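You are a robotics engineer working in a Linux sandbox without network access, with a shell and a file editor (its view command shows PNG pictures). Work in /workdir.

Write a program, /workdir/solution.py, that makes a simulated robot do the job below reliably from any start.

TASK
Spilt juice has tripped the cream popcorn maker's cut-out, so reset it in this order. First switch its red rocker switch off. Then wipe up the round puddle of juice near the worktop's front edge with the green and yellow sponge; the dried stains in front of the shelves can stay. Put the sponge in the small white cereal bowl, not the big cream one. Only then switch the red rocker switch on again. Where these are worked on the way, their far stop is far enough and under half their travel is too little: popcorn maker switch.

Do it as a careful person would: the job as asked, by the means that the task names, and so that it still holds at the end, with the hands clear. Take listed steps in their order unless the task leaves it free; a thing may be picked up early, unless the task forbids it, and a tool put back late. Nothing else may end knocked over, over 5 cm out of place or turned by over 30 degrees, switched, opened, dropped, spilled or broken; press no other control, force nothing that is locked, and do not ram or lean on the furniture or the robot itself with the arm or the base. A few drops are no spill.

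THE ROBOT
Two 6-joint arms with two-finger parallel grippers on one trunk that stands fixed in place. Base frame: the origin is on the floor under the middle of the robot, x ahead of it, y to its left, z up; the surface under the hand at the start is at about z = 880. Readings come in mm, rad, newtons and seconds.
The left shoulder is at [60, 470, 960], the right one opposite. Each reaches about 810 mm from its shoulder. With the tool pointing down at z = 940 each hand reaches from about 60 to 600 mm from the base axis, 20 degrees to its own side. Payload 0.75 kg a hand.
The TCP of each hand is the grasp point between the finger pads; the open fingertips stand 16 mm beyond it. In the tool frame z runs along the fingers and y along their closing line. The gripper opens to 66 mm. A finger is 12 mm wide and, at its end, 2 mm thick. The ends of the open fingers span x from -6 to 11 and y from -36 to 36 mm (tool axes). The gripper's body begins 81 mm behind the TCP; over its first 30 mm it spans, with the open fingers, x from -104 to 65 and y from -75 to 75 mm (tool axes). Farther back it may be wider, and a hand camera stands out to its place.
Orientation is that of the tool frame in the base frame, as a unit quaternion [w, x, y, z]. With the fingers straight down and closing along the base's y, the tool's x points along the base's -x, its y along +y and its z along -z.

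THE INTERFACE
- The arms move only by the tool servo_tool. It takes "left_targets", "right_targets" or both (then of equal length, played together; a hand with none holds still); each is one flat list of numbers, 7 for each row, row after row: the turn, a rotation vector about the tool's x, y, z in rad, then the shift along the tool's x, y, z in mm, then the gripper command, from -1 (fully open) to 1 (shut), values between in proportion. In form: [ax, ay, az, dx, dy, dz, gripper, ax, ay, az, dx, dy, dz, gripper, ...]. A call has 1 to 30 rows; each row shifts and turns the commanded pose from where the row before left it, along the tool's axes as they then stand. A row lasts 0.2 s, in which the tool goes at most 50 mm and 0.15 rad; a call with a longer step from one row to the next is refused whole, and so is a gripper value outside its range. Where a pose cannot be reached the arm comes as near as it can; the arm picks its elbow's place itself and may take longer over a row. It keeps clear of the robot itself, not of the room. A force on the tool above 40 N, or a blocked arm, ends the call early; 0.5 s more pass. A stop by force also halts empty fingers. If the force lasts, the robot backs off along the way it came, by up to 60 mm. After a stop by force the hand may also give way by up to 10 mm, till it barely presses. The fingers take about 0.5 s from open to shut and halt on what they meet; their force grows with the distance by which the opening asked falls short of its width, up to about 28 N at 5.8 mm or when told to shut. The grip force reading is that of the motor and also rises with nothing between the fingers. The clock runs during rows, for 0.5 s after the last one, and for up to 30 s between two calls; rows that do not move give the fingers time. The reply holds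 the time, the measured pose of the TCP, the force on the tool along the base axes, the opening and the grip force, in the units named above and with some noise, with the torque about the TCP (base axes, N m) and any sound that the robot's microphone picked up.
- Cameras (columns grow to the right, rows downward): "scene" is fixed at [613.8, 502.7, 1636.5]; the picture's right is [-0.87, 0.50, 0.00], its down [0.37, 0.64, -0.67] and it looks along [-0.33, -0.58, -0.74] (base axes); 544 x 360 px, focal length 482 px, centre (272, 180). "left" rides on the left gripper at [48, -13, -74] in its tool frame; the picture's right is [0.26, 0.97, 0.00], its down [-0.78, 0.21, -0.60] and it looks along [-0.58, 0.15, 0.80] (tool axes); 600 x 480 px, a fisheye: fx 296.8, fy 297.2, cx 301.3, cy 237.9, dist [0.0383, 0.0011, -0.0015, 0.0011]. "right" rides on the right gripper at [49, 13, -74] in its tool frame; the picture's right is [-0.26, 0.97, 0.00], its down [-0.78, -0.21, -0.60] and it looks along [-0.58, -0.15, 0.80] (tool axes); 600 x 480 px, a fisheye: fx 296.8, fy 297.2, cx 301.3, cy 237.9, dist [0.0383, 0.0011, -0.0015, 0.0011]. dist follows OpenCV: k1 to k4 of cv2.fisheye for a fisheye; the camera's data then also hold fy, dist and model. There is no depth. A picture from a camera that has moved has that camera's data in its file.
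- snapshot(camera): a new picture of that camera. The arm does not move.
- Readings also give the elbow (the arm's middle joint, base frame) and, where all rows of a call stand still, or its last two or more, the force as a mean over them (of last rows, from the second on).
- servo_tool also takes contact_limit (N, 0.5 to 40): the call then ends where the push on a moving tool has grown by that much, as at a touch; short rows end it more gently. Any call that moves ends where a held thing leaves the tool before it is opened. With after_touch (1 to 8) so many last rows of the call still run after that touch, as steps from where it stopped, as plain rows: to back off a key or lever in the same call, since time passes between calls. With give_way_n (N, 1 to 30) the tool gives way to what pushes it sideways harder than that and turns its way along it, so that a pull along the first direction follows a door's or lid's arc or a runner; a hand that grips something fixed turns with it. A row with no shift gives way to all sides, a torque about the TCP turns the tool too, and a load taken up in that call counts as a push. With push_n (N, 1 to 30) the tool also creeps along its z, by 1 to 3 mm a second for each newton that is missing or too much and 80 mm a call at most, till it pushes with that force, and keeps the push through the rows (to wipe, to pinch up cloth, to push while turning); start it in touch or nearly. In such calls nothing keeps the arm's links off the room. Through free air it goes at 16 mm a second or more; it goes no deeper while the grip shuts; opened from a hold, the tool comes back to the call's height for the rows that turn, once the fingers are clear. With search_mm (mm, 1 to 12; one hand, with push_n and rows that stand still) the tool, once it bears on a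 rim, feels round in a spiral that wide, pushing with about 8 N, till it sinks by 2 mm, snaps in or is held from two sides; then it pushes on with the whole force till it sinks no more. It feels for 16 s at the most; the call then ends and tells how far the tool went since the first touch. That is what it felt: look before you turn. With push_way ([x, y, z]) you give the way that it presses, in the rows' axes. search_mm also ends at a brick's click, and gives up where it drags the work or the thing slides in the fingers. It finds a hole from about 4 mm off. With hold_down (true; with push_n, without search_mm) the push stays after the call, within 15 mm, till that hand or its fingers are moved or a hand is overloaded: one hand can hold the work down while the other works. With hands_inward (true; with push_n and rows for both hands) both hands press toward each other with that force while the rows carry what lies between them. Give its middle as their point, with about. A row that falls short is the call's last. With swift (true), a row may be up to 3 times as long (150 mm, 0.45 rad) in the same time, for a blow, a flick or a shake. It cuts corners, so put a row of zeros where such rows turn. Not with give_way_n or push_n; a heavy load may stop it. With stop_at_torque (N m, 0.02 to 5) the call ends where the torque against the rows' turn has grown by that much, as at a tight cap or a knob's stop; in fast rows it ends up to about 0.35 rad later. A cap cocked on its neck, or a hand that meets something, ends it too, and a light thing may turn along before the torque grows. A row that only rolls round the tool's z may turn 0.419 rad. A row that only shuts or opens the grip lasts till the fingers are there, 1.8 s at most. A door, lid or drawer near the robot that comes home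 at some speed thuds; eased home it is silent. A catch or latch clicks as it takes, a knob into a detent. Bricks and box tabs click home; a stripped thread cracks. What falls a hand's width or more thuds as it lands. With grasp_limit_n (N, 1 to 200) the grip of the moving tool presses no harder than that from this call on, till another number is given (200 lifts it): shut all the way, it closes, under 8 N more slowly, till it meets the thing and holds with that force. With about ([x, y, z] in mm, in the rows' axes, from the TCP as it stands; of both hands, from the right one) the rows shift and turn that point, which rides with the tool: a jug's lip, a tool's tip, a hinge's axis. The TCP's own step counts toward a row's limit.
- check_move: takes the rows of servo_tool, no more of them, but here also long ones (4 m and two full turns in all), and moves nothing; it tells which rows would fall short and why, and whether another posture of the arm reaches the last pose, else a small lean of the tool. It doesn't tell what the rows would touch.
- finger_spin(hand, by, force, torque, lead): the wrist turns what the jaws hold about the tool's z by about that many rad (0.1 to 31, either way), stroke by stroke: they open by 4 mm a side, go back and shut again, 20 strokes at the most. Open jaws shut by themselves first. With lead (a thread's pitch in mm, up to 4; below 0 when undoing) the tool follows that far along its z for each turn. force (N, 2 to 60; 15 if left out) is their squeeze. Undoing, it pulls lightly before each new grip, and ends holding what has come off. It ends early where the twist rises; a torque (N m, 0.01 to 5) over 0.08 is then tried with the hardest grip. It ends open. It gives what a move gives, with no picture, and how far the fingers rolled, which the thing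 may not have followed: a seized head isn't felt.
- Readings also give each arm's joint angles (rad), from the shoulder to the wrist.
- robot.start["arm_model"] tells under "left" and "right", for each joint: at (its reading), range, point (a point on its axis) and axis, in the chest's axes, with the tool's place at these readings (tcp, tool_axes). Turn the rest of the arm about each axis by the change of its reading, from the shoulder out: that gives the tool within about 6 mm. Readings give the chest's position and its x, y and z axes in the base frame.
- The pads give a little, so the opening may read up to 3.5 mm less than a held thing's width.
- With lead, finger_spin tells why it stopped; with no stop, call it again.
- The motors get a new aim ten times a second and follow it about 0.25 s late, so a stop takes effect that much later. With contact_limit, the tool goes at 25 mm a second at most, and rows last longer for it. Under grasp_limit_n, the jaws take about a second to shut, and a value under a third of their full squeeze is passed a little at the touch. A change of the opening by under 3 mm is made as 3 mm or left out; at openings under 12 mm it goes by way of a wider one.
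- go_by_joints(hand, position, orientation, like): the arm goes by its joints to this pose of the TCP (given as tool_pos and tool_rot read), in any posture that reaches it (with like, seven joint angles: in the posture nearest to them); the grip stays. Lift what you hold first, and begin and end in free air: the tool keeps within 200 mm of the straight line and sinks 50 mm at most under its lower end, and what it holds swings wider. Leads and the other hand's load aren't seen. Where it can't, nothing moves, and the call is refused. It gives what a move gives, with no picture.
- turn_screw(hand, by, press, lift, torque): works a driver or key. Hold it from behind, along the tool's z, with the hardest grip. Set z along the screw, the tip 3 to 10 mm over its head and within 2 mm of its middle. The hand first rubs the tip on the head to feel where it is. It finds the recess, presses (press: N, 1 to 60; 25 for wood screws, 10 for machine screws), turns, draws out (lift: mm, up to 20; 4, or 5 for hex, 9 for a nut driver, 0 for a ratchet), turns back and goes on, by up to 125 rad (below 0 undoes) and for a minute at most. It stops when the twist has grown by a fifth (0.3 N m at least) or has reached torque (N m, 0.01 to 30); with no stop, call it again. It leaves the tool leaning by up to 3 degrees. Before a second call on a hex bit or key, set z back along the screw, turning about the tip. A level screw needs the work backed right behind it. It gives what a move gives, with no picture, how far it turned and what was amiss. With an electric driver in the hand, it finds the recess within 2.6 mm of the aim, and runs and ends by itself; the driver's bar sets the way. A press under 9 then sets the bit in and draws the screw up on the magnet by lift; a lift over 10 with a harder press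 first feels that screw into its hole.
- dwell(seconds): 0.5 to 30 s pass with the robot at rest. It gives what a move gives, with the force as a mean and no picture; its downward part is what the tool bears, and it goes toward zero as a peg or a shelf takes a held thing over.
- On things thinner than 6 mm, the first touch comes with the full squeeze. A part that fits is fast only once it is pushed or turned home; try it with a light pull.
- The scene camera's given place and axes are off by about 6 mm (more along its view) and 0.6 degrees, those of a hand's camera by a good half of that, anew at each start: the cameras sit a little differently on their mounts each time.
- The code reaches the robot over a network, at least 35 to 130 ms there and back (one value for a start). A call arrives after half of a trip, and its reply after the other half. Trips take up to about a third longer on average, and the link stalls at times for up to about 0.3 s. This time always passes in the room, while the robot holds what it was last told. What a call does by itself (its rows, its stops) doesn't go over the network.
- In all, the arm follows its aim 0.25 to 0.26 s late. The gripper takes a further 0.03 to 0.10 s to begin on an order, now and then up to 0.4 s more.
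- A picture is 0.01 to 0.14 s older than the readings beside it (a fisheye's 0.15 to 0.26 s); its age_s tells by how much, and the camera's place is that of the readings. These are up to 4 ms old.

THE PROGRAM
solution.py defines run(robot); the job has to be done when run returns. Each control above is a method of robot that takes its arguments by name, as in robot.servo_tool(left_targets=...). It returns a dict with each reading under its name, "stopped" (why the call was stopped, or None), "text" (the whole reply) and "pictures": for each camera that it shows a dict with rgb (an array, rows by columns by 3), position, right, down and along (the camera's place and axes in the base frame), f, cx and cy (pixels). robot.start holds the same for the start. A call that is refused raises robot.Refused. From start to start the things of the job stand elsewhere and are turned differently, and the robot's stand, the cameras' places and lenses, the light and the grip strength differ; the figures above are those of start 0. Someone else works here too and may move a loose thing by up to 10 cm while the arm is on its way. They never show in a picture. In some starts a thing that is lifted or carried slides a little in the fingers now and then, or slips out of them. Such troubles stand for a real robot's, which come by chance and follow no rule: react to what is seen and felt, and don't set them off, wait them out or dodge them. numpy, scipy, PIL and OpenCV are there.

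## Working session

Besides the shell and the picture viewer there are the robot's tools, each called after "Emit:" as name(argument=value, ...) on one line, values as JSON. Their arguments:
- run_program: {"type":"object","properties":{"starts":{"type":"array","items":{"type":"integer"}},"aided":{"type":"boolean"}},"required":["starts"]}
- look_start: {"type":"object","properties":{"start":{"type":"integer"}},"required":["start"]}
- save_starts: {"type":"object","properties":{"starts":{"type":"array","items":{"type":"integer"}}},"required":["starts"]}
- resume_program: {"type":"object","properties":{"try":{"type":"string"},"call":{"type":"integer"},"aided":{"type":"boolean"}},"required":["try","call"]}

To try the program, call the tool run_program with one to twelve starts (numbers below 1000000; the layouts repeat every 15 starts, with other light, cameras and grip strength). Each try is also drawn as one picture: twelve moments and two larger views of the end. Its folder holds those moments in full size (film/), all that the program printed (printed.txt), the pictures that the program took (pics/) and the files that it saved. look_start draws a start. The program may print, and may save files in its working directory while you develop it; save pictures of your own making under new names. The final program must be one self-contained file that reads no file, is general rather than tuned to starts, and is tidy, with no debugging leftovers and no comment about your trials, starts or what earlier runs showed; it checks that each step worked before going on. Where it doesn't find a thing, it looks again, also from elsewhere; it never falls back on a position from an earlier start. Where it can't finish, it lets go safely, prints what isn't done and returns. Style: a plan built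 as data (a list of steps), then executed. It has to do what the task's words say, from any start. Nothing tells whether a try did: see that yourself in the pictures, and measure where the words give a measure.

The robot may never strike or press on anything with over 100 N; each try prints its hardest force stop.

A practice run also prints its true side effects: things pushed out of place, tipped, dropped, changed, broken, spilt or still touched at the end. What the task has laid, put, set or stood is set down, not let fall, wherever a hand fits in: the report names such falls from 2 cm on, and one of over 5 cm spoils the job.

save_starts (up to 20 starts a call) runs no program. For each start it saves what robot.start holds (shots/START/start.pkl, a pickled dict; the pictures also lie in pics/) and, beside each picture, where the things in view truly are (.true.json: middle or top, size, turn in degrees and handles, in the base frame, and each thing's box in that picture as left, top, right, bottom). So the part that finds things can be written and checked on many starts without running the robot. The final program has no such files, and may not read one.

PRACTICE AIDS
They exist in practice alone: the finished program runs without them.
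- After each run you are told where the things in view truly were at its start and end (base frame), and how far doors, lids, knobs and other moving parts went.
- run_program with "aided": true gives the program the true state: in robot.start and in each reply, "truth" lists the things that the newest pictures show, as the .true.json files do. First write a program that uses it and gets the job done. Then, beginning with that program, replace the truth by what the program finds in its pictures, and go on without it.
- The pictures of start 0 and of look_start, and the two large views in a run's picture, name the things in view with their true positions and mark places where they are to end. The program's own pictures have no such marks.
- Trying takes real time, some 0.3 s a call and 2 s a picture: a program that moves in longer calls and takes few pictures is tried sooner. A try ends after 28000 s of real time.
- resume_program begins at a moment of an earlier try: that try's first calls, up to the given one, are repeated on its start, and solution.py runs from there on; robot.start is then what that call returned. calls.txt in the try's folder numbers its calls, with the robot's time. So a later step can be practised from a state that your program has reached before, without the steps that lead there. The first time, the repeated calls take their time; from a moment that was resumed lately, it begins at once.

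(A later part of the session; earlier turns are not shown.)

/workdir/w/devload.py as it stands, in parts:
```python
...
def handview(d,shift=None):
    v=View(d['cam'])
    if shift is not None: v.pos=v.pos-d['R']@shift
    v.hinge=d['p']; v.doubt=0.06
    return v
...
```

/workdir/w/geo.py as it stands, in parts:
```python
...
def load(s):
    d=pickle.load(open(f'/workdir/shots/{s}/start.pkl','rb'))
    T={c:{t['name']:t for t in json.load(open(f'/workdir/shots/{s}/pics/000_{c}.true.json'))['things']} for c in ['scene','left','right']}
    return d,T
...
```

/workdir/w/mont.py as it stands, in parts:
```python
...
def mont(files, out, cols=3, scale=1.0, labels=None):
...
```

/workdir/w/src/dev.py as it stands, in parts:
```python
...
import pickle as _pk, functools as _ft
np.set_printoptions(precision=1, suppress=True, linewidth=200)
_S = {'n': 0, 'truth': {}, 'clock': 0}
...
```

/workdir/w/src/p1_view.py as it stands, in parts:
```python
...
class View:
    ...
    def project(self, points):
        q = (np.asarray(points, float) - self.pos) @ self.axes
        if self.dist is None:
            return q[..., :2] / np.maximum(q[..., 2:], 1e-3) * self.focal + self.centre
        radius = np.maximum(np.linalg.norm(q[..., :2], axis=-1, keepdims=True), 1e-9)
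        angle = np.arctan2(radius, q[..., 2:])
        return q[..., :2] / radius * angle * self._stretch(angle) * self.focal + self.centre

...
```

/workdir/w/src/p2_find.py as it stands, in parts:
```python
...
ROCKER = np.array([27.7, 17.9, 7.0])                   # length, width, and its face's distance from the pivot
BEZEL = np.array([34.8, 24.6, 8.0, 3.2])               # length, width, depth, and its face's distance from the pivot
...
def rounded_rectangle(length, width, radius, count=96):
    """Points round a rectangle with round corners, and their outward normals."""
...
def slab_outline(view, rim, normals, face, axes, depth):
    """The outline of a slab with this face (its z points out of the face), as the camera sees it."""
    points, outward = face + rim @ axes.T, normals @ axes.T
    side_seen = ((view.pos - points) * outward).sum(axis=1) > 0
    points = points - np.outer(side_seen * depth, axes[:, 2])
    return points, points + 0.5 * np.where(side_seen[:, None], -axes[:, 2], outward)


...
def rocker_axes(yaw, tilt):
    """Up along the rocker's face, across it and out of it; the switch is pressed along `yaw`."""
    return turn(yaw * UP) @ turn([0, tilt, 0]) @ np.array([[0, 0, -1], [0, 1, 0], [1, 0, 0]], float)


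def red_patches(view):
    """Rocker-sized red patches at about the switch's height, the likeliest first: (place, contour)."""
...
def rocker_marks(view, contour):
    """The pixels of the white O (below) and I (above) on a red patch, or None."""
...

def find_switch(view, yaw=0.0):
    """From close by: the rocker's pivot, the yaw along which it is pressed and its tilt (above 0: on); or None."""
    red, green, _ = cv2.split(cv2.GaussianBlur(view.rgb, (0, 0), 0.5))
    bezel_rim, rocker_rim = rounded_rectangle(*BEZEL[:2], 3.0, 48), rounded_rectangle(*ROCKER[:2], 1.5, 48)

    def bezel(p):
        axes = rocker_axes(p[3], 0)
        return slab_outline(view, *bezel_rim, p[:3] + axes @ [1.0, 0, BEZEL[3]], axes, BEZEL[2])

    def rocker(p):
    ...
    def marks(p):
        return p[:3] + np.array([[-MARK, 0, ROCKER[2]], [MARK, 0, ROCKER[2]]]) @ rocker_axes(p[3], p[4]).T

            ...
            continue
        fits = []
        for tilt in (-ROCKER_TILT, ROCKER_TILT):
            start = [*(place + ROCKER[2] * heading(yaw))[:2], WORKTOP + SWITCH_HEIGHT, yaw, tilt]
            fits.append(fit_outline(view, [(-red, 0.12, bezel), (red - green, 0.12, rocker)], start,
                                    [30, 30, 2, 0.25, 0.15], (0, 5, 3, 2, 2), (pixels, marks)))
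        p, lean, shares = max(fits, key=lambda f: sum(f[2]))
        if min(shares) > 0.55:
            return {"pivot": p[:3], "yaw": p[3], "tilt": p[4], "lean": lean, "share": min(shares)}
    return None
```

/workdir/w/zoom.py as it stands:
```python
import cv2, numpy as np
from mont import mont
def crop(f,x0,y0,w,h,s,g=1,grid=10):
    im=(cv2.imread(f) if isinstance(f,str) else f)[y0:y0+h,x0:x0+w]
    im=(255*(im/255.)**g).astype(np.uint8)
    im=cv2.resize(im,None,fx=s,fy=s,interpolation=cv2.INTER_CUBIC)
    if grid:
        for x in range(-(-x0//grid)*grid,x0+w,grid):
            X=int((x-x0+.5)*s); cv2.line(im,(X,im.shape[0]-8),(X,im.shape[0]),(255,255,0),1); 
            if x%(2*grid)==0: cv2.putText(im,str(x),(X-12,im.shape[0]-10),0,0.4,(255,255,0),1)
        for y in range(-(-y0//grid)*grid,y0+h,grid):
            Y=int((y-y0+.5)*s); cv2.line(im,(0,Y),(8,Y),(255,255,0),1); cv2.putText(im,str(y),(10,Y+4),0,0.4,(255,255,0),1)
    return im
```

Emit:
run_program(starts=[0,4,7,9], aided=true)

```text
start 0: the program ran to its end; ended at 288 s after 254 calls; force stops 0; side effects: sponge was laid on the spill, not wiped over it; picture: runs/010_start0/film.png
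truly, at the start (base frame, mm): popcorn maker switch middle [572.0, -110.0, 932.0], turned to 12.0 degrees (shut -12.0, open 12.0); sponge middle [431.0, -191.0, 896.0]; cereal bowl middle [465.0, 167.0, 914.0], turned -119.0 degrees; dispenser knob middle [418.0, -406.0, 1031.0], turned to -0.0 degrees (shut 0.0, open 360.0); dispenser lid middle [470.0, -420.0, 1259.0], turned -105.0 degrees; cereal dispenser middle [480.0, -423.0, 1060.0], turned -105.0 degrees; popcorn maker hood middle [650.0, -69.0, 1117.0], turned 180.0 degrees; jar lid middle [550.0, 320.0, 972.0], turned -80.0 degrees; popcorn maker middle [648.0, -110.0, 971.0], turned 180.0 degrees; popping corn jar middle [550.0, 320.0, 927.0], turned -80.0 degrees
truly, at the end (base frame, mm): popcorn maker switch middle [584.0, -99.0, 932.0], turned to 12.0 degrees (shut -12.0, open 12.0); sponge middle [416.0, -190.0, 896.0]; cereal bowl middle [465.0, 167.0, 914.0], turned -119.0 degrees; popcorn maker middle [661.0, -106.0, 971.0], turned 175.0 degrees; popcorn maker hood middle [666.0, -65.0, 1117.0], turned 175.0 degrees; jar lid middle [550.0, 320.0, 972.0], turned -80.0 degrees; dispenser knob middle [418.0, -406.0, 1031.0], turned to -0.0 degrees (shut 0.0, open 360.0); cereal dispenser middle [480.0, -423.0, 1060.0], turned -105.0 degrees; popping corn jar middle [550.0, 320.0, 927.0], turned -80.0 degrees; dispenser lid middle [470.0, -420.0, 1259.0], turned -105.0 degrees
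truly, parts that move: popcorn maker switch turns from -12 (shut) to 12 (open) degrees: 12 at the start, -12 to 12 on the way, 12 at the end; dispenser knob turns from 0 (shut) to 360 (open) degrees: -0 at the start, -0 to -0 on the way, -0 at the end; dial turns from 0 (shut) to 355 (open) degrees: 0 at the start, 0 to 0 on the way, 0 at the end

.
.
.
.
.
.
.
.
.
.
.
.
.
.
.
.
.
.
.
.
.
.
.
.
.
.
.
.
.
.
.
.
.
.
.
.
.
.
.
.
.
.
.
.
.
.
.
.
.
.
.
.
.
.
.
.
.
.
.
.
.
.
.
.
.
.
.
.
.
.
.
.
.
.
.
.
.
.
.
.
.
.
.
.
.
.
.
.
.
.
.
.
.
.
.
.
.
.
.
.
.
.
.
.
.
.
.
.
.
.
.
.
.
.
.
.
.
.
.
.
.
.
.
.
.
.
.
.
.
.
.
.
.
.
.
.
.
.
.
.
.
.
.
.
.
.
.
.
.
.
.
.
.
.
.
.
.
.
.
.
.
.
.
.
.
.
.
.
.
.
.
.
.
.
.
.
.
.
.
.
.
.
.
.
.
.
.
.
.
.
.
.
.
.
.
.
.
.
.
.
.
.
.
.
.
.
.
.
.
.
.
.
.
.
.
.
.
.
.
.
.
.
.
.
.
.
.
.
.
.
.
.
.
.
.
.
.
.
.
.
.
.
.
.
.
.
.
.
.
.
.
.
.
.
.
.
.
.
.
.
.
.
.
.
.
.
.
.
.
.
.
.
.
.
.
.
.
.
.
.
.
.
.
.
.
.
.
.
.
.
.
.
.
.
.
.
.
.
.
.
.
.
.
.
.
.
.
.
.
.
.
.
.
.
.
.
.
.
.
.
.
.
.
.
.
.
.
.
.
.
.
.
.
.
.
.
.
.
.
.
.
.
.
.
.
.
.
.
.
.
.
.
.
.
.
.
.
.
.
.
.
.
.
.
.
.
.
.
.
.
.
.
.
.
.
.
.
.
.
.
.
.
.
.
.
.
.
.
.
.
.
.
.
.
.
.
.
.
.
.
.
.
.
.
.
.
.
.
.
.
.
.
.
.
.
.
.
.
.
.
.
.
.
.
.
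.
.
.
.
.
.
.
.
.
.
.
.
.
.
.
.
.
.
.
.
.
.
.
.
.
.
.
.
.
.
.
.
.
.
.
.
.
.
.
.
.
.
.
.
.
.
.
.
.
.
.
.
.
.
.
.
.
.
.
.
.
.
.
.
.
.
.
.
.
.
.
.
.
.
.
.
.
.
.
.
.
.
.
.
.
.
.
.
.
.
.
.
.
.
.
.
.
.
.
.
.
.
.
.
.
.
.
.
.
.
.
.
.
.
.
.
.
.
.
.
.
.
.
.
.
.
.
.
.
.
.
.
.
.
.
.
.
.
.
.
.
.
.
.
.
.
.
.
.
.
.
.
.
.
.
.
.
.
.
.
.
.
.
.
.
.
.
.
.
.
.
.
.
.
.
.
.
.
.
.
.
.
.
.
.
.
.
.
.
.
.
.
.
.
.
.
.
.
.
.
.
.
.
.
.
.
.
.
.
.
.
.
.
.
.
.
.
.
.
.
.
.
.
.
.
.
.
.
.
.
.
.
.
.
.
.
.
.
.
.
.
.
.
.
.
.
.
.
.
.
.
.
.
.
.
.
.
.
.
.
.
.
.
.
.
.
.
.
.
.
.
.
.
.
.
.
.
.
.
.
.
.
.
.
.
.
.
.
.
.
.
.
.
.
.
.
.
.
.
.
.
.
.
.
.
.
.
.
.
.
.
.
.
.
.
.
.
.
.
.
.
.
.
.
.
.
.
.
.
.
.
.
.
.
.
.
.
.
.
.
.
.
.
.
.
.
.
.
.
.
.
.
.
.
.
.
.
.
.
.
.
.
.
.
.
.
.
.
.
.
.
.
.
.
.
.
.
.
.
.
.
.
.
.
.
.
.
.
.
.
.
.
.
.
.
.
.
.
.
.
.
.
.
.
.
.
.
.
.
.
.
.
.
.
.
.
.
.
.
.
.
.
.
.
.
.
.
.
.
.
.
.
.
.
.
.
.
.
.
.
.
.
.
.
.
.
.
.
.
.
.
.
.
.
.
.
.
.
.
.
.
.
.
.
.
.
.
.
.
.
.
.
.
.
.
.
.
.
.
.
.
.
.
.
.
.
.
.
.
.
.
.
.
.
.
.
.
.
.
.
.
.
.
.
.
.
.
.
.
.
.
.
.
.
.
.
.
.
.
.
.
.
.
.
.
.
.
.
.
.
.
.
.
.
.
.
.
.
.
.
.
.
.
.
.
.
.
.
.
.
.
.
.
.
.
.
.
.
.
.
.
.
.
.
.
.
.
.
.
.
.
.
.
.
.
.
.
.
.
.
.
.
.
.
.
.
.
.
.
.
.
.
.
.
.
.
.
.
.
.
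.
.
.
.
.
.
.
.
.
.
.
.
.
.
.
.
.
.
.
.
.
.
.
.
.
.
.
.
.
.
.
.
.
.
.
.
.
.
.
.
.
.
.
.
.
.
.
.
.
.
.
.
.
.
.
.
.
.
.
.
.
.
.
.
.
.
.
.
.
.
.
.
.
.
.
.
.
.
.
.
.
.
.
.
.
.
.
.
.
.
.
.
.
.
.
.
.
.
.
.
.
.
.
.
.
.
.
.
.
.
.
.
.
.
.
.
.
.
.
.
.
.
.
.
.
.
.
.
.
.
.
.
.
.
.
.
.
.
.
.
.
.
.
.
.
.
.
.
.
.
.
.
.
.
.
.
.
.
.
.
.
.
.
.
.
.
.
.
.
.
.
.
.
.
.
.
.
.
.
.
.
.
.
.
.
.
.
.
.
.
.
.
.
.
.
.
.
.
.
.
.
.
.
.
.
.
.
.
.
.
.
.
.
.
.
.
.
.
.
.
.
.
.
.

start 4: the program ran to its end; ended at 233 s after 221 calls; force stops 0; side effects: sponge was laid on the spill, not wiped over it; picture: runs/010_start4/film.png
truly, at the start (base frame, mm): popcorn maker switch middle [622.0, -110.0, 932.0], turned to 12.0 degrees (shut -12.0, open 12.0); sponge middle [324.0, -216.0, 896.0]; cereal bowl middle [544.0, 149.0, 914.0], turned -164.0 degrees; dispenser knob middle [468.0, -406.0, 1031.0], turned to -0.0 degrees (shut 0.0, open 360.0); dispenser lid middle [520.0, -420.0, 1259.0], turned -105.0 degrees; cereal dispenser middle [530.0, -423.0, 1060.0], turned -105.0 degrees; popcorn maker hood middle [700.0, -69.0, 1117.0], turned 180.0 degrees; jar lid middle [600.0, 320.0, 972.0], turned -80.0 degrees; popping corn jar middle [600.0, 320.0, 927.0], turned -80.0 degrees
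truly, at the end (base frame, mm): popcorn maker switch middle [633.0, -110.0, 932.0], turned to 12.0 degrees (shut -12.0, open 12.0); sponge middle [324.0, -216.0, 896.0]; cereal bowl middle [544.0, 149.0, 914.0], turned -164.0 degrees; popcorn maker middle [710.0, -110.0, 971.0], turned -180.0 degrees; popcorn maker hood middle [711.0, -69.0, 1117.0], turned -180.0 degrees; dispenser knob middle [468.0, -406.0, 1031.0], turned to -0.0 degrees (shut 0.0, open 360.0); cereal dispenser middle [530.0, -423.0, 1060.0], turned -105.0 degrees; popping corn jar middle [600.0, 320.0, 927.0], turned -80.0 degrees; dispenser lid middle [520.0, -420.0, 1259.0], turned -105.0 degrees
truly, parts that move: popcorn maker switch turns from -12 (shut) to 12 (open) degrees: 12 at the start, -12 to 12 on the way, 12 at the end; dispenser knob turns from 0 (shut) to 360 (open) degrees: -0 at the start, -0 to -0 on the way, -0 at the end; dial turns from 0 (shut) to 355 (open) degrees: 0 at the start, 0 to 0 on the way, 0 at the end; top right pantry counter drawer slides from 0 (shut) to 705 (open) mm: 0 at the start, 0 to 0 on the way, 0 at the end

.
.
.
.
.
.
.
.
.
.
.
.
.
.
.
.
.
.
.
.
.
.
.
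.
.
.
.
.
.
.
.
.
.
.
.
.
.
.
.
.
.
.
.
.
.
.
.
.
.
.
.
.
.
.
.
.
.
.
.
.
.
.
.
.
.
.
.
.
.
.
.
.
.
.
.
.
.
.
.
.
.
.
.
.
.
.
.
.
.
.
.
.
.
.
.
.
.
.
.
.
.
.
.
.
.
.
.
.
.
.
.
.
.
.
.
.
.
.
.
.
.
.
.
.
.
.
.
.
.
.
.
.
.
.
.
.
.
.
.
.
.
.
.
.
.
.
.
.
.
.
.
.
.
.
.
.
.
.
.
.
.
.
.
.
.
.
.
.
.
.
.
.
.
.
.
.
.
.
.
.
.
.
.
.
.
.
.
.
.
.
.
.
.
.
.
.
.
.
.
.
.
.
.
.
.
.
.
.
.
.
.
.
.
.
.
.
.
.
.
.
.
.
.
.
.
.
.
.
.
.
.
.
.
.
.
.
.
.
.
.
.
.
.
.
.
.
.
.
.
.
.
.
.
.
.
.
.
.
.
.
.
.
.
.
.
.
.
.
.
.
.
.
.
.
.
.
.
.
.
.
.
.
.
.
.
.
.
.
.
.
.
.
.
.
.
.
.
.
.
.
.
.
.
.
.
.
.
.
.
.
.
.
.
.
.
.
.
.
.
.
.
.
.
.
.
.
.
.
.
.
.
.
.
.
.
.
.
.
.
.
.
.
.
.
.
.
.
.
.
.
.
.
.
.
.
.
.
.
.
.
.
.
.
.
.
.
.
.
.
.
.
.
.
.
.
.
.
.
.
.
.
.
.
.
.
.
.
.
.
.
.
.
.
.
.
.
.
.
.
.
.
.
.
.
.
.
.
.
.
.
.
.
.
.
.
.
.
.
.
.
.
.
.
.
.
.
.
.
.
.
.
.
.
.
.
.
.
.
.
.
.
.
.
.
.
.
.
.
.
.
.
.
.
.
.
.
.
.
.
.
.
.
.
.
.
.
.
.
.
.
.
.
.
.
.
.
.
.
.
.
.
.
.
.
.
.
.
.
.
.
.
.
.
.
.
.
.
.
.
.
.
.
.
.
.
.
.
.
.
.
.
.
.
.
.
.
.
.
.
.
.
.
.
.
.
.
.
.
.
.
.
.
.
.
.
.
.
.
.
.
.
.
.
.
.
.
.
.
.
.
.
.
.
.
.
.
.
.
.
.
.
.
.
.
.
.
.
.
.
.
.
.
.
.
.
.
.
.
.
.
.
.
.
.
.
.
.
.
.
.
.
.
.
.
.
.
.
.
.
.
.
.
.
.
.
.
.
.
.
.
.
.
.
.
.
.
.
.
.
.
.
.
.
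.
.
.
.
.
.
.
.
.
.
.
.
.
.
.
.
.
.
.
.
.
.
.
.
.
.
.
.
.
.
.
.
.
.
.
.
.
.
.
.
.
.
.
.
.
.
.
.
.
.
.
.
.
.
.
.
.
.
.
.
.
.
.
.
.
.
.
.
.
.
.
.
.
.
.
.
.
.
.
.
.
.
.
.
.
.
.
.
.
.
.
.
.
.
.
.
.
.
.
.
.
.
.
.
.
.
.
.
.
.
.
.
.
.
.
.
.
.
.
.
.
.
.
.
.
.
.
.
.
.
.
.
.
.
.
.
.
.
.
.
.
.
.
.
.
.
.
.
.
.
.
.
.
.
.
.
.
.
.
.
.
.
.
.
.
.
.
.
.
.
.
.
.
.
.
.
.
.
.
.
.
.
.
.
.
.
.
.
.
.
.
.
.
.
.
.
.
.
.
.
.
.
.
.
.
.
.
.
.
.
.
.
.
.
.
.
.
.
.
.
.
.
.
.
.
.
.
.
.
.
.
.
.
.
.
.
.
.
.
.
.
.
.
.
.
.
.
.
.
.
.
.
.
.
.
.
.
.
.
.
.
.
.
.
.
.
.
.
.
.
.
.
.
.
.
.
.
.
.
.
.
.
.
.
.
.
.
.
.
.
.
.
.
.
.
.
.
.
.
.
.
.
.
.
.
.
.
.
.
.
.
.
.
.
.
.
.
.
.
.
.
.
.
.
.
.
.
.
.
.
.
.
.
.
.
.
.
.
.
.
.
.
.
.
.
.
.
.
.
.
.
.
.
.
.
.
.
.
.
.
.
.
.
.
.
.
.
.
.
.
.
.
.
.
.
.
.
.
.
.
.
.
.
.
.
.
.
.
.
.
.
.
.
.
.
.
.
.
.
.
.
.
.
.
.
.
.
.
.
.
.
.
.
.
.
.
.
.
.
.
.
.
.
.
.
.
.
.
.
.
.
.
.
.
.
.
.
.
.
.
.
.
.
.
.
.
.
.
.
.
.
.
.
.
.
.
.
.
.
.
.
.
.
.
.
.
.
.
.
.
.
.
.
.
.
.
.
.
.
.
.
.
.
.
.
.
.
.
.
.
.
.
.
.
.
.
.
.
.
.
.
.
.
.
.
.
.
.
.
.
.
.
.
.
.
.
.
.
.
.
.
.
.
.
.
.
.
.
.
.
.
.
.
.
.
.
.
.
.
.
.
.
.
.
.
.
.
.
.
.
.
.
.
.
.
.
.
.
.
.
.
.
.
.
.
.
.
.
.
.
.
.
.
.
.
.
.
.
.
.
.
.
.
.
.
.
.
.
.
.
.
.
.
.
.
.
.
.
.
.
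.
.
.
.
.
.
.
.
.
.
.
.
.
.
.
.
.
.
.
.
.
.
.
.
.
.

start 7: the program ran to its end; ended at 257 s after 219 calls; force stops 0; side effects: sponge was laid on the spill, not wiped over it; picture: runs/010_start7/film.png
truly, at the start (base frame, mm): popcorn maker switch middle [622.0, -60.0, 932.0], turned to 12.0 degrees (shut -12.0, open 12.0); sponge middle [351.0, -141.0, 896.0]; cereal bowl middle [596.0, 129.0, 914.0], turned -15.0 degrees; dispenser knob middle [468.0, -356.0, 1031.0], turned to -0.0 degrees (shut 0.0, open 360.0); cereal dispenser middle [530.0, -373.0, 1060.0], turned -105.0 degrees; popcorn maker hood middle [700.0, -19.0, 1117.0], turned -180.0 degrees; jar lid middle [600.0, 370.0, 972.0], turned -80.0 degrees
truly, at the end (base frame, mm): popcorn maker switch middle [633.0, -47.0, 932.0], turned to 12.0 degrees (shut -12.0, open 12.0); sponge middle [351.0, -141.0, 896.0]; cereal bowl middle [596.0, 129.0, 914.0], turned -15.0 degrees; popcorn maker middle [709.0, -55.0, 971.0], turned 174.0 degrees; popcorn maker hood middle [715.0, -15.0, 1117.0], turned 174.0 degrees; dispenser knob middle [468.0, -356.0, 1031.0], turned to -0.0 degrees (shut 0.0, open 360.0); cereal dispenser middle [530.0, -373.0, 1060.0], turned -105.0 degrees; popping corn jar middle [600.0, 370.0, 927.0], turned -80.0 degrees
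truly, parts that move: popcorn maker switch turns from -12 (shut) to 12 (open) degrees: 12 at the start, -12 to 12 on the way, 12 at the end; dispenser knob turns from 0 (shut) to 360 (open) degrees: -0 at the start, -0 to -0 on the way, -0 at the end; dial turns from 0 (shut) to 355 (open) degrees: 0 at the start, 0 to 0 on the way, 0 at the end; top right pantry counter drawer slides from 0 (shut) to 705 (open) mm: 0 at the start, 0 to 0 on the way, 0 at the end

.
.
.
.
.
.
.
.
.
.
.
.
.
.
.
.
.
.
.
.
.
.
.
.
.
.
.
.
.
.
.
.
.
.
.
.
.
.
.
.
.
.
.
.
.
.
.
.
.
.
.
.
.
.
.
.
.
.
.
.
.
.
.
.
.
.
.
.
.
.
.
.
.
.
.
.
.
.
.
.
.
.
.
.
.
.
.
.
.
.
.
.
.
.
.
.
.
.
.
.
.
.
.
.
.
.
.
.
.
.
.
.
.
.
.
.
.
.
.
.
.
.
.
.
.
.
.
.
.
.
.
.
.
.
.
.
.
.
.
.
.
.
.
.
.
.
.
.
.
.
.
.
.
.
.
.
.
.
.
.
.
.
.
.
.
.
.
.
.
.
.
.
.
.
.
.
.
.
.
.
.
.
.
.
.
.
.
.
.
.
.
.
.
.
.
.
.
.
.
.
.
.
.
.
.
.
.
.
.
.
.
.
.
.
.
.
.
.
.
.
.
.
.
.
.
.
.
.
.
.
.
.
.
.
.
.
.
.
.
.
.
.
.
.
.
.
.
.
.
.
.
.
.
.
.
.
.
.
.
.
.
.
.
.
.
.
.
.
.
.
.
.
.
.
.
.
.
.
.
.
.
.
.
.
.
.
.
.
.
.
.
.
.
.
.
.
.
.
.
.
.
.
.
.
.
.
.
.
.
.
.
.
.
.
.
.
.
.
.
.
.
.
.
.
.
.
.
.
.
.
.
.
.
.
.
.
.
.
.
.
.
.
.
.
.
.
.
.
.
.
.
.
.
.
.
.
.
.
.
.
.
.
.
.
.
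.
.
.
.
.
.
.
.
.
.
.
.
.
.
.
.
.
.
.
.
.
.
.
.
.
.
.
.
.
.
.
.
.
.
.
.
.
.
.
.
.
.
.
.
.
.
.
.
.
.
.
.
.
.
.
.
.
.
.
.
.
.
.
.
.
.
.
.
.
.
.
.
.
.
.
.
.
.
.
.
.
.
.
.
.
.
.
.
.
.
.
.
.
.
.
.
.
.
.
.
.
.
.
.
.
.
.
.
.
.
.
.
.
.
.
.
.
.
.
.
.
.
.
.
.
.
.
.
.
.
.
.
.
.
.
.
.
.
.
.
.
.
.
.
.
.
.
.
.
.
.
.
.
.
.
.
.
.
.
.
.
.
.
.
.
.
.
.
.
.
.
.
.
.
.
.
.
.
.
.
.
.
.
.
.
.
.
.
.
.
.
.
.
.
.
.
.
.
.
.
.
.
.
.
.
.
.
.
.
.
.
.
.
.
.
.
.
.
.
.
.
.
.
.
.
.
.
.
.
.
.
.
.
.
.
.
.
.
.
.
.
.
.
.
.
.
.
.
.
.
.
.
.
.
.
.
.
.
.
.
.
.
.
.
.
.
.
.
.
.
.
.
.
.
.
.
.
.
.
.
.
.
.
.
.
.
.
.
.
.
.
.
.
.
.
.
.
.
.
.
.
.
.
.
.
.
.
.
.
.
.
.
.
.
.
.
.
.
.
.
.
.
.
.
.
.
.
.
.
.
.
.
.
.
.
.
.
.
.
.
.
.
.
.
.
.
.
.
.
.
.
.
.
.
.
.
.
.
.
.
.
.
.
.
.
.
.
.
.
.
.
.
.
.
.
.
.
.
.
.
.
.
.
.
.
.
.
.
.
.
.
.
.
.
.
.
.
.
.
.
.
.
.
.
.
.
.
.
.
.
.
.
.
.
.
.
.
.
.
.
.
.
.
.
.
.
.
.
.
.
.
.
.
.
.
.
.
.
.
.
.
.
.
.
.
.
.
.
.
.
.
.
.
.
.
.
.
.
.
.
.
.
.
.
.
.
.
.
.
.
.
.
.
.
.
.
.
.
.
.
.
.
.
.
.
.
.
.
.
.
.
.
.
.
.
.
.
.
.
.
.
.
.
.
.
.
.
.
.
.
.
.
.
.
.
.
.
.
.
.
.
.
.
.
.
.
.
.
.
.
.
.
.
.
.
.
.
.
.
.
.
.
.
.
.
.
.
.
.
.
.
.
.
.
.
.
.
.
.
.
.
.
.
.
.
.
.
.
.
.
.
.
.
.
.
.
.
.
.
.
.
.
.
.
.
.
.
.
.
.
.
.
.
.
.
.
.
.
.
.
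.
.
.
.
.
.
.
.
.
.
.
.
.
.
.
.
.
.
.
.
.
.
.
.
.
.
.
.
.
.
.
.
.
.
.
.
.
.
.
.
.
.
.
.
.
.
.
.
.
.
.
.
.
.
.
.
.
.
.
.
.
.
.
.
.
.
.
.
.
.
.
.
.
.
.
.
.
.
.
.
.
.
.
.
.
.
.
.
.
.
.
.
.
.
.
.
.
.
.
.
.
.
.
.
.
.
.
.
.
.
.
.
.
.
.
.
.
.
.
.
.
.
.
.
.
.
.
.
.
.
.
.
.
.
.
.
.
.
.
.
.
.
.
.
.
.
.
.
.
.
.
.
.
.
.
.
.
.
.
.
.
.
.
.
.
.
.
.
.
.
.
.
.
.
.
.
.
.
.
.
.
.
.
.
.
.
.
.
.
.
.
.
.
.
.
.
.
.
.
.
.
.
.
.
.
.
.
.
.
.
.
.
.
.
.
.
.
.
.
.
.
.
.
.
.
.
.
.
.
.
.
.
.
.
.
.
.
.
.
.
.
.
.
.
.
.
.
.
.
.
.
.
.
.
.
.
.
.
.
.
.
.
.
.
.
.
.
.
.
.
.
.
.
.
.
.
.
.
.
.
.
.
.
.

start 9: the program ran to its end; ended at 213 s after 194 calls; force stops 0; side effects: sponge was laid on the spill, not wiped over it; picture: runs/010_start9/film.png
truly, at the start (base frame, mm): popcorn maker switch middle [622.0, -110.0, 932.0], turned to 12.0 degrees (shut -12.0, open 12.0); sponge middle [408.0, -222.0, 896.0]; cereal bowl middle [597.0, 91.0, 914.0], turned 20.0 degrees; dispenser knob middle [468.0, -406.0, 1031.0], turned to -0.0 degrees (shut 0.0, open 360.0); cereal dispenser middle [530.0, -423.0, 1060.0], turned -105.0 degrees; jar lid middle [600.0, 320.0, 972.0], turned -80.0 degrees; popcorn maker hood middle [700.0, -69.0, 1117.0], turned -180.0 degrees; popping corn jar middle [600.0, 320.0, 927.0], turned -80.0 degrees
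truly, at the end (base frame, mm): popcorn maker switch middle [639.0, -99.0, 932.0], turned to 12.0 degrees (shut -12.0, open 12.0); sponge middle [408.0, -222.0, 896.0]; cereal bowl middle [597.0, 91.0, 914.0], turned 20.0 degrees; popcorn maker middle [716.0, -105.0, 971.0], turned 175.0 degrees; popcorn maker hood middle [721.0, -65.0, 1117.0], turned 175.0 degrees; dispenser knob middle [468.0, -406.0, 1031.0], turned to -0.0 degrees (shut 0.0, open 360.0); cereal dispenser middle [530.0, -423.0, 1060.0], turned -105.0 degrees; jar lid middle [600.0, 320.0, 972.0], turned -80.0 degrees; popping corn jar middle [600.0, 320.0, 927.0], turned -80.0 degrees
truly, parts that move: popcorn maker switch turns from -12 (shut) to 12 (open) degrees: 12 at the start, -12 to 12 on the way, 12 at the end; dispenser knob turns from 0 (shut) to 360 (open) degrees: -0 at the start, -0 to -0 on the way, -0 at the end; top right pantry counter drawer slides from 0 (shut) to 705 (open) mm: 0 at the start, 0 to 0 on the way, 0 at the end; dial turns from 0 (shut) to 355 (open) degrees: 0 at the start, 0 to 0 on the way, 0 at the end

.
.
.
.
.
.
.
.
.
.
.
.
.
.
.
.
.
.
.
.
.
.
.
.
.
.
.
.
.
.
.
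.
.
.
.
.
.
.
.
.
.
.
.
.
.
.
.
.
.
.
.
.
.
.
.
.
.
.
.
.
.
.
.
.
.
.
.
.
.
.
.
.
.
.
.
.
.
.
.
.
.
.
.
.
.
.
.
.
.
.
.
.
.
.
.
.
.
.
.
.
.
.
.
.
.
.
.
.
.
.
.
.
.
.
.
.
.
.
.
.
.
.
.
.
.
.
.
.
.
.
.
.
.
.
.
.
.
.
.
.
.
.
.
.
.
.
.
.
.
.
.
.
.
.
.
.
.
.
.
.
.
.
.
.
.
.
.
.
.
.
.
.
.
.
.
.
.
.
.
.
.
.
.
.
.
.
.
.
.
.
.
.
.
.
.
.
.
.
.
.
.
.
.
.
.
.
.
.
.
.
.
.
.
.
.
.
.
.
.
.
.
.
.
.
.
.
.
.
.
.
.
.
.
.
.
.
.
.
.
.
.
.
.
.
.
.
.
.
.
.
.
.
.
.
.
.
.
.
.
.
.
.
.
.
.
.
.
.
.
.
.
.
.
.
.
.
.
.
.
.
.
.
.
.
.
.
.
.
.
.
.
.
.
.
.
.
.
.
.
.
.
.
.
.
.
.
.
.
.
.
.
.
.
.
.
.
.
.
.
.
.
.
.
.
.
.
.
.
.
.
.
.
.
.
.
.
.
.
.
.
.
.
.
.
.
.
.
.
.
.
.
.
.
.
.
.
.
.
.
.
.
.
.
.
.
.
.
.
.
.
.
.
.
.
.
.
.
.
.
.
.
.
.
.
.
.
.
.
.
.
.
.
.
.
.
.
.
.
.
.
.
.
.
.
.
.
.
.
.
.
.
.
.
.
.
.
.
.
.
.
.
.
.
.
.
.
.
.
.
.
.
.
.
.
.
.
.
.
.
.
.
.
.
.
.
.
.
.
.
.
.
.
.
.
.
.
.
.
.
.
.
.
.
.
.
.
.
.
.
.
.
.
.
.
.
.
.
.
.
.
.
.
.
.
.
.
.
.
.
.
.
.
.
.
.
.
.
.
.
.
.
.
.
.
.
.
.
.
.
.
.
.
.
.
.
.
.
.
.
.
.
.
.
.
.
.
.
.
.
.
.
.
.
.
.
.
.
.
.
.
.
.
.
.
.
.
.
.
.
.
.
.
.
.
.
.
.
.
.
.
.
.
.
.
.
.
.
.
.
.
.
.
.
.
.
.
.
.
.
.
.
.
.
.
.
.
.
.
.
.
.
.
.
.
.
.
.
.
.
.
.
.
.
.
.
.
.
.
.
.
.
.
.
.
.
.
.
.
.
.
.
.
.
.
.
.
.
.
.
.
.
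.
.
.
.
.
.
.
.
.
.
.
.
.
.
.
.
.
.
.
.
.
.
.
.
.
.
.
.
.
.
.
.
.
.
.
.
.
.
.
.
.
.
.
.
.
.
.
.
.
.
.
.
.
.
.
.
.
.
.
.
.
.
.
.
.
.
.
.
.
.
.
.
.
.
.
.
.
.
.
.
.
.
.
.
.
.
.
.
.
.
.
.
.
.
.
.
.
.
.
.
.
.
.
.
.
.
.
.
.
.
.
.
.
.
.
.
.
.
.
.
.
.
.
.
.
.
.
.
.
.
.
.
.
.
.
.
.
.
.
.
.
.
.
.
.
.
.
.
.
.
.
.
.
.
.
.
.
.
.
.
.
.
.
.
.
.
.
.
.
.
.
.
.
.
.
.
.
.
.
.
.
.
.
.
.
.
.
.
.
.
.
.
.
.
.
.
.
.
.
.
.
.
.
.
.
.
.
.
.
.
.
.
.
.
.
.
.
.
.
.
.
.
.
.
.
.
.
.
.
.
.
.
.
.
.
.
.
.
.
.
.
.
.
.
.
.
.
.
.
.
.
.
.
.
.
.
.
.
.
.
.
.
.
.
.
.
.
.
.
.
.
.
.
.
.
.
.
.
.
.
.
.
.
.
.
.
.
.
.
.
.
.
.
.
.
.
.
.
.
.
.
.
.
.
.
.
.
.
.
.
.
.
.
.
.
.
.
.
.
.
.
.
.
.
.
.
.
.
.
.
.
.
.
.
.
.
.
.
.
.
.
.
.
.
.
.
.
.
.
.
.
.
.
.
.
.
.
.
.
.
.
.
.
.
.
.
.
.
.
.
.
.
.
.
.
.
.
.
.
.
.
.
.
.
.
.
.
.
.
.
.
.
.
.
.
.
.
.
.
.
.
.
.
.
.
.
.
.
.
.
.
.
.
.
.
.
.
.
.
.
.
.
.
.
.
.
.
.
.
.
.
.
.
.
.
.
.
.
.
.
.
.
.
.
.
.
.
.
.
.
.
.
.
.
.
.
.
.
.
.
.
.
.
.
.
.
.
.
.
.
.
.
.
.
.
.
.
.
.
.
.
.
.
.
.
.
.
.
.
.
.
.
.
.
.
.
.
.
.
.
.
.
.
.
.
.
.
.
.
.
.
.
.
.
.
.
.
.
.
.
.
.
.
.
.
.
.
.
.
.
.
.
.
.
.
.
.
.
.
.
.
.
.
.
.
.
.
.
.
.
.
.
.
.
.
.
.
.
.
.
.
.
.
.
.
.
.
.
.
.
.
.
.
.
.
.
.
.
.
.
.
.
.
.
.
.
.
.
.
.
.
.
.
.
.
.
.
.
.
.
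.
.
.
.
.
.
.
.
.
.
.
.
.
.
.
.
.
.
```

```bash
cd /workdir; for s in 0 4 7 9; do echo s$s; grep '^##' runs/010_start$s/printed.txt | cut -c4- | sed 's/from //; s/, / /g'; done
python3 - <<'E'
s=open('/workdir/w/src/dev.py').read()
if '_LOG' not in s:
    s=s.replace("np.set_printoptions(","import builtins as _b\n_LOG = open('log.txt', 'w', buffering=1)\ndef print(*a): _b.print(*a, file=_LOG)\nnp.set_printoptions(",1)
    open('/workdir/w/src/dev.py','w').write(s)
E
sed -i "/print('\.\\\\n' \* 1500)/d" w/src/x_press.py; tail -2 w/src/x_press.py | cut -c1-80
```

```text
s0
OFF (52 15 -15 10 14 10) k0 d -13.4 s 0.6 u -1.6 to d 5.0 s 3.1 u -4.2 F -15.1 click - [1 0 0] OK
ON  (72 14 15 10 14 12) k5 d -12.1 s 0.9 u 0.4 to d 7.3 s 4.2 u 6.2 F -16.3 click - [1 3 0] OK
OFF (52 15 -15 10 20 10) k1 d -20.4 s 0.1 u -0.7 to d 5.8 s 2.9 u -3.9 F -13.1 click - [1 0 0] OK
ON  (72 14 5 10 20 12) k0 d -18.0 s 0.8 u 0.2 to d 3.8 s 4.9 u 1.5 F -18.9 click - [2 4 0] OK
OFF (62 15 -10 10 14 10) k2 d -13.3 s -0.4 u -1.3 to d 4.7 s 2.6 u -3.7 F -13.5 click - [1 0 0] OK
ON  (72 11 10 10 20 12) k3 d -19.5 s 1.3 u -0.0 to d 5.6 s 4.6 u 8.4 F -16.1 click - [2 3 0] OK
OFF (52 13 -15 10 14 12) k6 d -12.1 s 2.1 u -0.2 to d 6.4 s 4.2 u -5.6 F -15.8 click - [2 0 0] OK
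ON  (72 17 10 10 20 12) k5 d -18.9 s 0.8 u 1.5 to d 11.6 s -0.9 u 9.0 F -12.1 - - [0 0 0] FAIL
ON  (62 11 15 10 20 12) k1 d -20.1 s 1.4 u -1.3 to d 1.9 s 7.0 u -0.9 F -14.4 - - [2 0 0] FAIL
ON  (72 14 15 10 14 12) k3 d -15.0 s 1.8 u 1.0 to d 9.2 s 2.7 u 10.4 F -14.5 click - [1 1 0] OK
s4
OFF (52 15 -15 10 14 10) k1 d -15.0 s 1.6 u 0.4 to d 5.1 s 5.5 u -4.4 F -16.9 click - [1 0 0] OK
ON  (72 14 15 10 14 12) k1 d -14.0 s 0.4 u -1.3 to d 4.2 s 8.0 u 3.1 F -18.0 click - [1 0 0] OK
OFF (52 15 -15 10 20 10) k0 d -19.1 s -0.4 u -0.4 to d 4.2 s 3.5 u -4.3 F -19.5 click - [0 0 0] OK
ON  (72 14 5 10 20 12) k0 d -17.6 s -1.0 u 0.3 to d 4.9 s 6.1 u 5.9 F -19.7 click - [0 0 0] OK
OFF (62 15 -10 10 14 10) k1 d -15.1 s 2.1 u -0.9 to d 4.0 s 4.7 u -5.2 F -20.5 click - [ 1 -1  0] OK
ON  (72 11 10 10 20 12) k1 d -21.3 s 1.6 u 0.2 to d 3.1 s 9.1 u 2.8 F -18.2 click - [3 1 0] OK
OFF (52 13 -15 10 14 12) k1 d -13.2 s -0.3 u 1.2 to d 5.8 s 5.2 u -5.3 F -22.0 click - [2 0 0] OK
ON  (72 17 10 10 20 12) k2 d -18.5 s 2.5 u 1.4 to d 6.3 s 6.2 u 4.3 F -18.5 click - [0 0 0] OK
OFF (52 17 -15 10 14 12) k7 d -12.6 s -2.4 u -0.7 to d 7.5 s 1.7 u -3.4 F -21.6 click - [ 1 -1  0] OK
ON  (62 11 15 10 20 12) k1 d -18.3 s 1.3 u -0.3 to d 5.1 s 8.7 u 2.8 F -19.2 click - [3 1 0] OK
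s7
OFF (52 15 -15 10 14 10) k1 d -14.0 s 0.5 u -0.1 to d 5.7 s 2.9 u -3.9 F -20.7 click - [0 0 0] OK
ON  (72 14 15 10 14 12) k1 d -13.0 s 1.1 u 0.9 to d 5.3 s 5.8 u 3.1 F -19.6 click - [1 3 0] OK
OFF (52 15 -15 10 20 10) k1 d -19.1 s 0.9 u 0.1 to d 4.7 s 6.2 u -3.4 F -18.8 click - [1 1 0] OK
ON  (72 14 5 10 20 12) k2 d -18.5 s -0.3 u -1.1 to d 4.5 s 4.7 u 1.7 F -21.6 click - [2 3 0] OK
OFF (62 15 -10 10 14 10) k1 d -13.6 s 0.8 u -0.2 to d 5.0 s 3.7 u -3.3 F -18.9 click - [0 0 0] OK
ON  (72 11 10 10 20 12) k1 d -19.3 s 0.8 u 1.6 to d 3.9 s 7.0 u 4.1 F -20.9 click - [2 4 0] OK
OFF (52 13 -15 10 14 12) k1 d -14.8 s 1.1 u -0.5 to d 5.7 s 7.2 u -5.8 F -21.9 click - [1 0 0] OK
ON  (72 17 10 10 20 12) k1 d -19.2 s 0.7 u 0.4 to d 5.5 s 4.5 u 2.2 F -18.5 click - [2 3 0] OK
OFF (52 17 -15 10 14 12) k3 d -13.0 s 1.9 u -0.2 to d 3.9 s 9.0 u -3.7 F -15.7 click - [ 1 -1  0] OK
ON  (62 11 15 10 20 12) k2 d -19.0 s 0.7 u 0.5 to d 3.2 s 6.3 u 4.1 F -19.4 click - [1 0 0] OK
s9
OFF (52 15 -15 10 14 10) k0 d -14.0 s -1.1 u -0.6 to d 5.7 s 2.0 u -5.0 F -18.1 click - [0 0 0] OK
ON  (72 14 15 10 14 12) k1 d -13.7 s 0.1 u -1.2 to d 5.0 s 6.5 u 1.2 F -18.7 click - [3 4 0] OK
OFF (52 15 -15 10 20 10) k1 d -19.3 s 0.1 u 0.1 to d 5.0 s 2.8 u -4.7 F -18.4 click - [0 0 0] OK
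ON  (72 14 5 10 20 12) k0 d -19.0 s 0.2 u -1.3 to d 4.9 s 4.0 u 1.5 F -18.3 click - [4 3 0] OK
OFF (62 15 -10 10 14 10) k1 d -16.0 s 0.1 u 0.4 to d 6.7 s 5.2 u -4.1 F -15.1 click - [ 1 -1  0] OK
ON  (72 11 10 10 20 12) k1 d -21.2 s 0.5 u 0.9 to d 4.4 s 5.5 u 3.8 F -17.2 click - [3 3 0] OK
OFF (52 13 -15 10 14 12) k1 d -13.5 s 1.0 u 1.0 to d 5.9 s 5.9 u -6.4 F -20.9 click - [2 0 0] OK
ON  (72 17 10 10 20 12) k0 d -18.6 s 0.5 u -1.5 to d 5.3 s 5.7 u 1.5 F -17.9 click - [2 3 0] OK
OFF (52 17 -15 10 14 12) k1 d -13.8 s -0.5 u 0.1 to d 5.5 s 5.1 u -3.0 F -18.9 click - [ 0 -1  0] OK
ON  (62 11 15 10 20 12) k0 d -16.7 s 0.2 u -0.6 to d 2.7 s 7.4 u 3.0 F -19.4 click - [2 0 0] OK
        after = _tr()
        print('##', 'ON ' if on else 'OFF', par, s0, s1, r.get('heard') or '-', 
```

```bash
cd /workdir; cat w/devload.py; for s in 0 4 7 9; do echo s$s; grep -B1 '^##' runs/010_start$s/printed.txt | grep find_switch | sed -E 's/.*(v[0-9]+).*tilt=([-0-9.]+).*share=([0-9.]+).*\] ([-0-9.]+)/\1:\2(\3)\/\4/' | tr '\n' ' '; echo; done; grep -c 'find_switch None' runs/010_start*/printed.txt
```

```text
import pickle, glob, time, json
for f in ('p1_view','p2_find'): exec(open(f'/workdir/w/src/{f}.py').read())
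from geo import load, starts, q2R
from zoom import crop, mont
np.set_printoptions(precision=1,suppress=True,linewidth=200)
def handview(d,shift=None):
    v=View(d['cam'])
    if shift is not None: v.pos=v.pos-d['R']@shift
    v.hinge=d['p']; v.doubt=0.06
    return v
def draw(v,P,col=(0,0,255),im=None):
    im=v.raw[...,::-1].astype(np.uint8).copy() if im is None else im
    for u in v.project(P).reshape(-1,2): cv2.circle(im,tuple(np.round(u).astype(int)),1,col,-1)
    return im
s0
v012:-14.9(0.79)/-12.0 v021:3.9(0.83)/12.0 v026:-14.6(0.79)/-12.0 v030:4.3(0.83)/12.0 v036:-15.4(0.83)/-12.0 v043:4.7(0.81)/12.0 v053:-14.6(0.81)/-12.0 v062:-15.3(0.85)/-12.0 v067:-14.3(0.81)/-12.0 v074:5.0(0.81)/12.0 
s4
v013:-17.9(0.81)/-12.0 v018:1.5(0.81)/12.0 v022:-17.3(0.81)/-12.0 v026:-0.3(0.81)/12.0 v031:-18.3(0.77)/-12.0 v036:0.5(0.81)/12.0 v041:-18.6(0.79)/-12.0 v047:2.1(0.85)/12.0 v058:-15.6(0.79)/-12.0 v063:0.9(0.81)/12.0 
s7
v013:-13.9(0.83)/-12.0 v018:4.7(0.85)/12.0 v023:-14.2(0.83)/-12.0 v029:6.1(0.85)/12.0 v034:-14.2(0.81)/-12.0 v039:5.2(0.85)/12.0 v044:-14.3(0.83)/-12.0 v049:4.7(0.83)/12.0 v056:-13.6(0.83)/-12.0 v062:5.5(0.83)/12.0 
s9
v012:-15.2(0.81)/-12.0 v017:0.7(0.85)/12.0 v022:-16.1(0.79)/-12.0 v026:3.1(0.83)/12.0 v031:-15.3(0.81)/-12.0 v036:3.8(0.81)/12.0 v041:-15.9(0.79)/-12.0 v045:4.0(0.85)/12.0 v050:-15.6(0.81)/-12.0 v054:3.4(0.81)/12.0 
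runs/010_start0/printed.txt:0
runs/010_start4/printed.txt:0
runs/010_start7/printed.txt:1
runs/010_start9/printed.txt:0
```

```bash
cd /workdir/w; cat > /tmp/sw.py <<'E'
import sys; sys.path.insert(0,'/workdir/w')
exec(open('/workdir/w/devload.py').read())
ims=[]
for f in ['010_start0/v012','010_start0/v021','010_start0/v018','010_start0/v024','010_start4/v013','010_start4/v018','010_start4/v016','010_start4/v021']:
    d=pickle.load(open(f'/workdir/runs/{f}.pkl','rb')); v=handview(d,d['mount']); r=find_switch(v)
    P=lambda X: v.project(v.hinge+(X-v.hinge)@r['lean'].T)
    ax=rocker_axes(r['yaw'],r['tilt']); a0=rocker_axes(r['yaw'],0)
    rr=rounded_rectangle(*ROCKER[:2],1.5,48); br=rounded_rectangle(*BEZEL[:2],3,48)
    o1=slab_outline(v,*br,r['pivot']+a0@[1,0,BEZEL[3]],a0,BEZEL[2])[0]
    o2=slab_outline(v,*rr,r['pivot']+ROCKER[2]*ax[:,2],ax,ROCKER[2]-BEZEL[3]-rr[0][:,0]*np.tan(r['tilt']))[0]
    c=P(r['pivot']); h=int(np.ptp(P(o1),axis=0).max()*0.65); s=360/(2*h); x0,y0=(c-h).astype(int)
    im=cv2.resize(v.raw[y0:y0+2*h,x0:x0+2*h,::-1].astype(np.uint8),(360,360),interpolation=cv2.INTER_CUBIC)
    for o,col in((o1,(0,255,255)),(o2,(255,255,0))):
        for u in (P(o)-[x0,y0]+.5)*s: cv2.circle(im,tuple(u.astype(int)),1,col,-1)
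    ims.append((im,'%.0f / %.0f'%(np.degrees(r['tilt']),d['truth']['popcorn maker switch']['now'])))
mont([i for i,_ in ims],'/tmp/a.png',4,1,[l for _,l in ims])
E
python3 /tmp/sw.py
```

```text
(no output)
```

View /tmp/a.png

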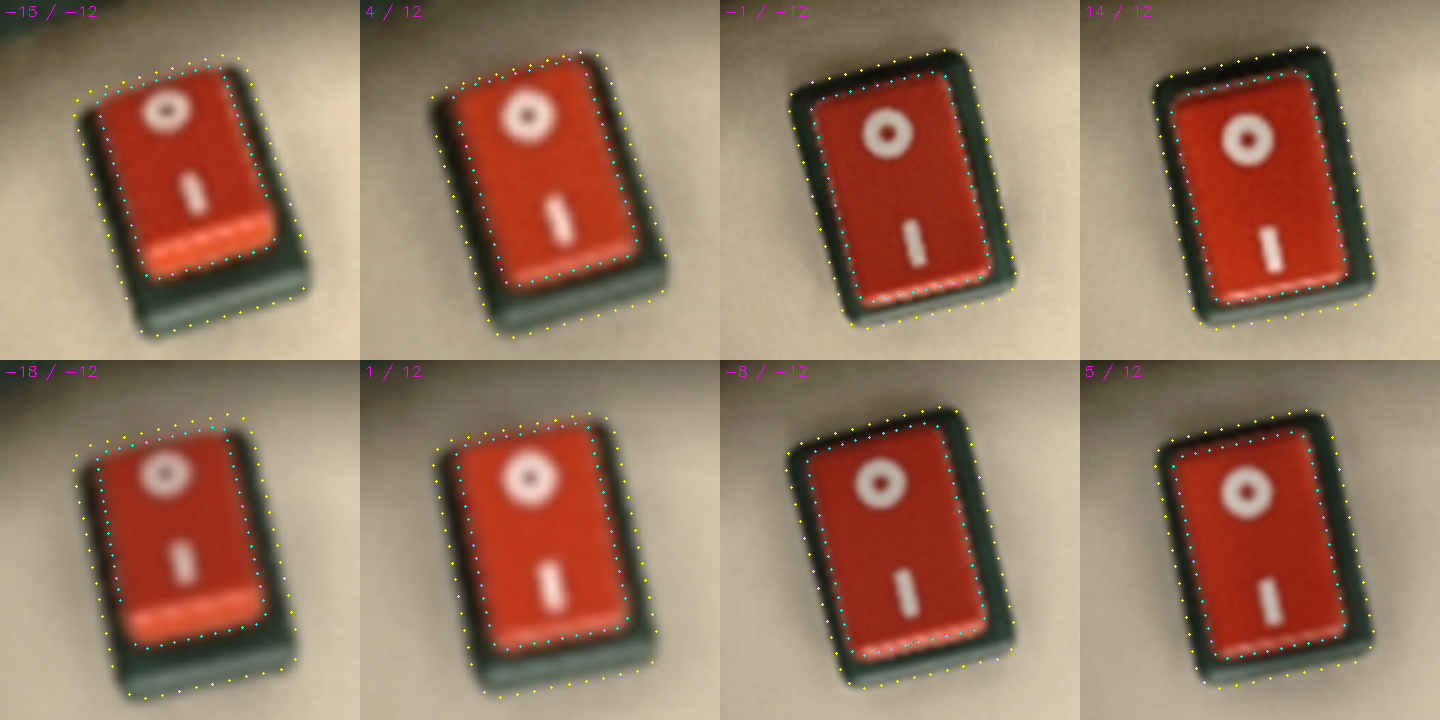

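```bash
cd /workdir/w; python3 - <<'E'
import re
p='src/p2_find.py'; s=open(p).read()
s=s.replace('''def find_switch(view, yaw=0.0):
    """From close by: the rocker's pivot, the yaw along which it is pressed and its tilt (above 0: on); or None."""''','''def beyond_upper_mark(contour, marks):
    """How much red shows beyond the I, in O-to-I distances. Seen from above it is more when the I end sticks out."""
    span = marks[1] - marks[0]
    along, across = ((contour[:, 0] - marks[1]) @ np.array([span, [-span[1], span[0]]]).T / (span @ span)).T
    return along[np.abs(across) < 0.15].max(initial=0)


def find_switch(view, yaw=0.0):
    """From close by: the rocker's pivot, the yaw along which it is pressed and, from above, whether it is on; or None."""''')
s=s.replace('''            return {"pivot": p[:3], "yaw": p[3], "tilt": p[4], "lean": lean, "share": min(shares)}''','''            return {"pivot": p[:3], "yaw": p[3], "lean": lean, "on": beyond_upper_mark(contour, pixels) < 0.62}''')
open(p,'w').write(s)
E
cat > /tmp/sw2.py <<'E'
import sys; sys.path.insert(0,'/workdir/w')
exec(open('/workdir/w/devload.py').read())
for run in sorted(glob.glob('/workdir/runs/010_*')):
    out={}
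    for f in sorted(glob.glob(run+'/v*.pkl')):
        d=pickle.load(open(f,'rb'))
        if d['side']!='right' or not 990<d['p'][2]<1030: continue
        v=handview(d,d['mount'])
        for pl,c in red_patches(v)[:1]:
            m=rocker_marks(v,c); out.setdefault(d['truth']['popcorn maker switch']['now']>0,[]).append(round(beyond_upper_mark(c,m),2))
    print(run[-7:],{k:(min(x),max(x),len(x)) for k,x in out.items()})
E
python3 /tmp/sw2.py
```

```text
_start0 {True: (np.float64(0.46), np.float64(0.57), 5), False: (np.float64(0.83), np.float64(0.88), 6)}
_start4 {True: (np.float64(0.46), np.float64(0.55), 7), False: (np.float64(0.82), np.float64(0.89), 5)}
_start7 {True: (np.float64(0.43), np.float64(0.64), 9), False: (np.float64(0.84), np.float64(0.89), 5)}
_start9 {True: (np.float64(0.49), np.float64(0.56), 7), False: (np.float64(0.81), np.float64(0.87), 5)}
```

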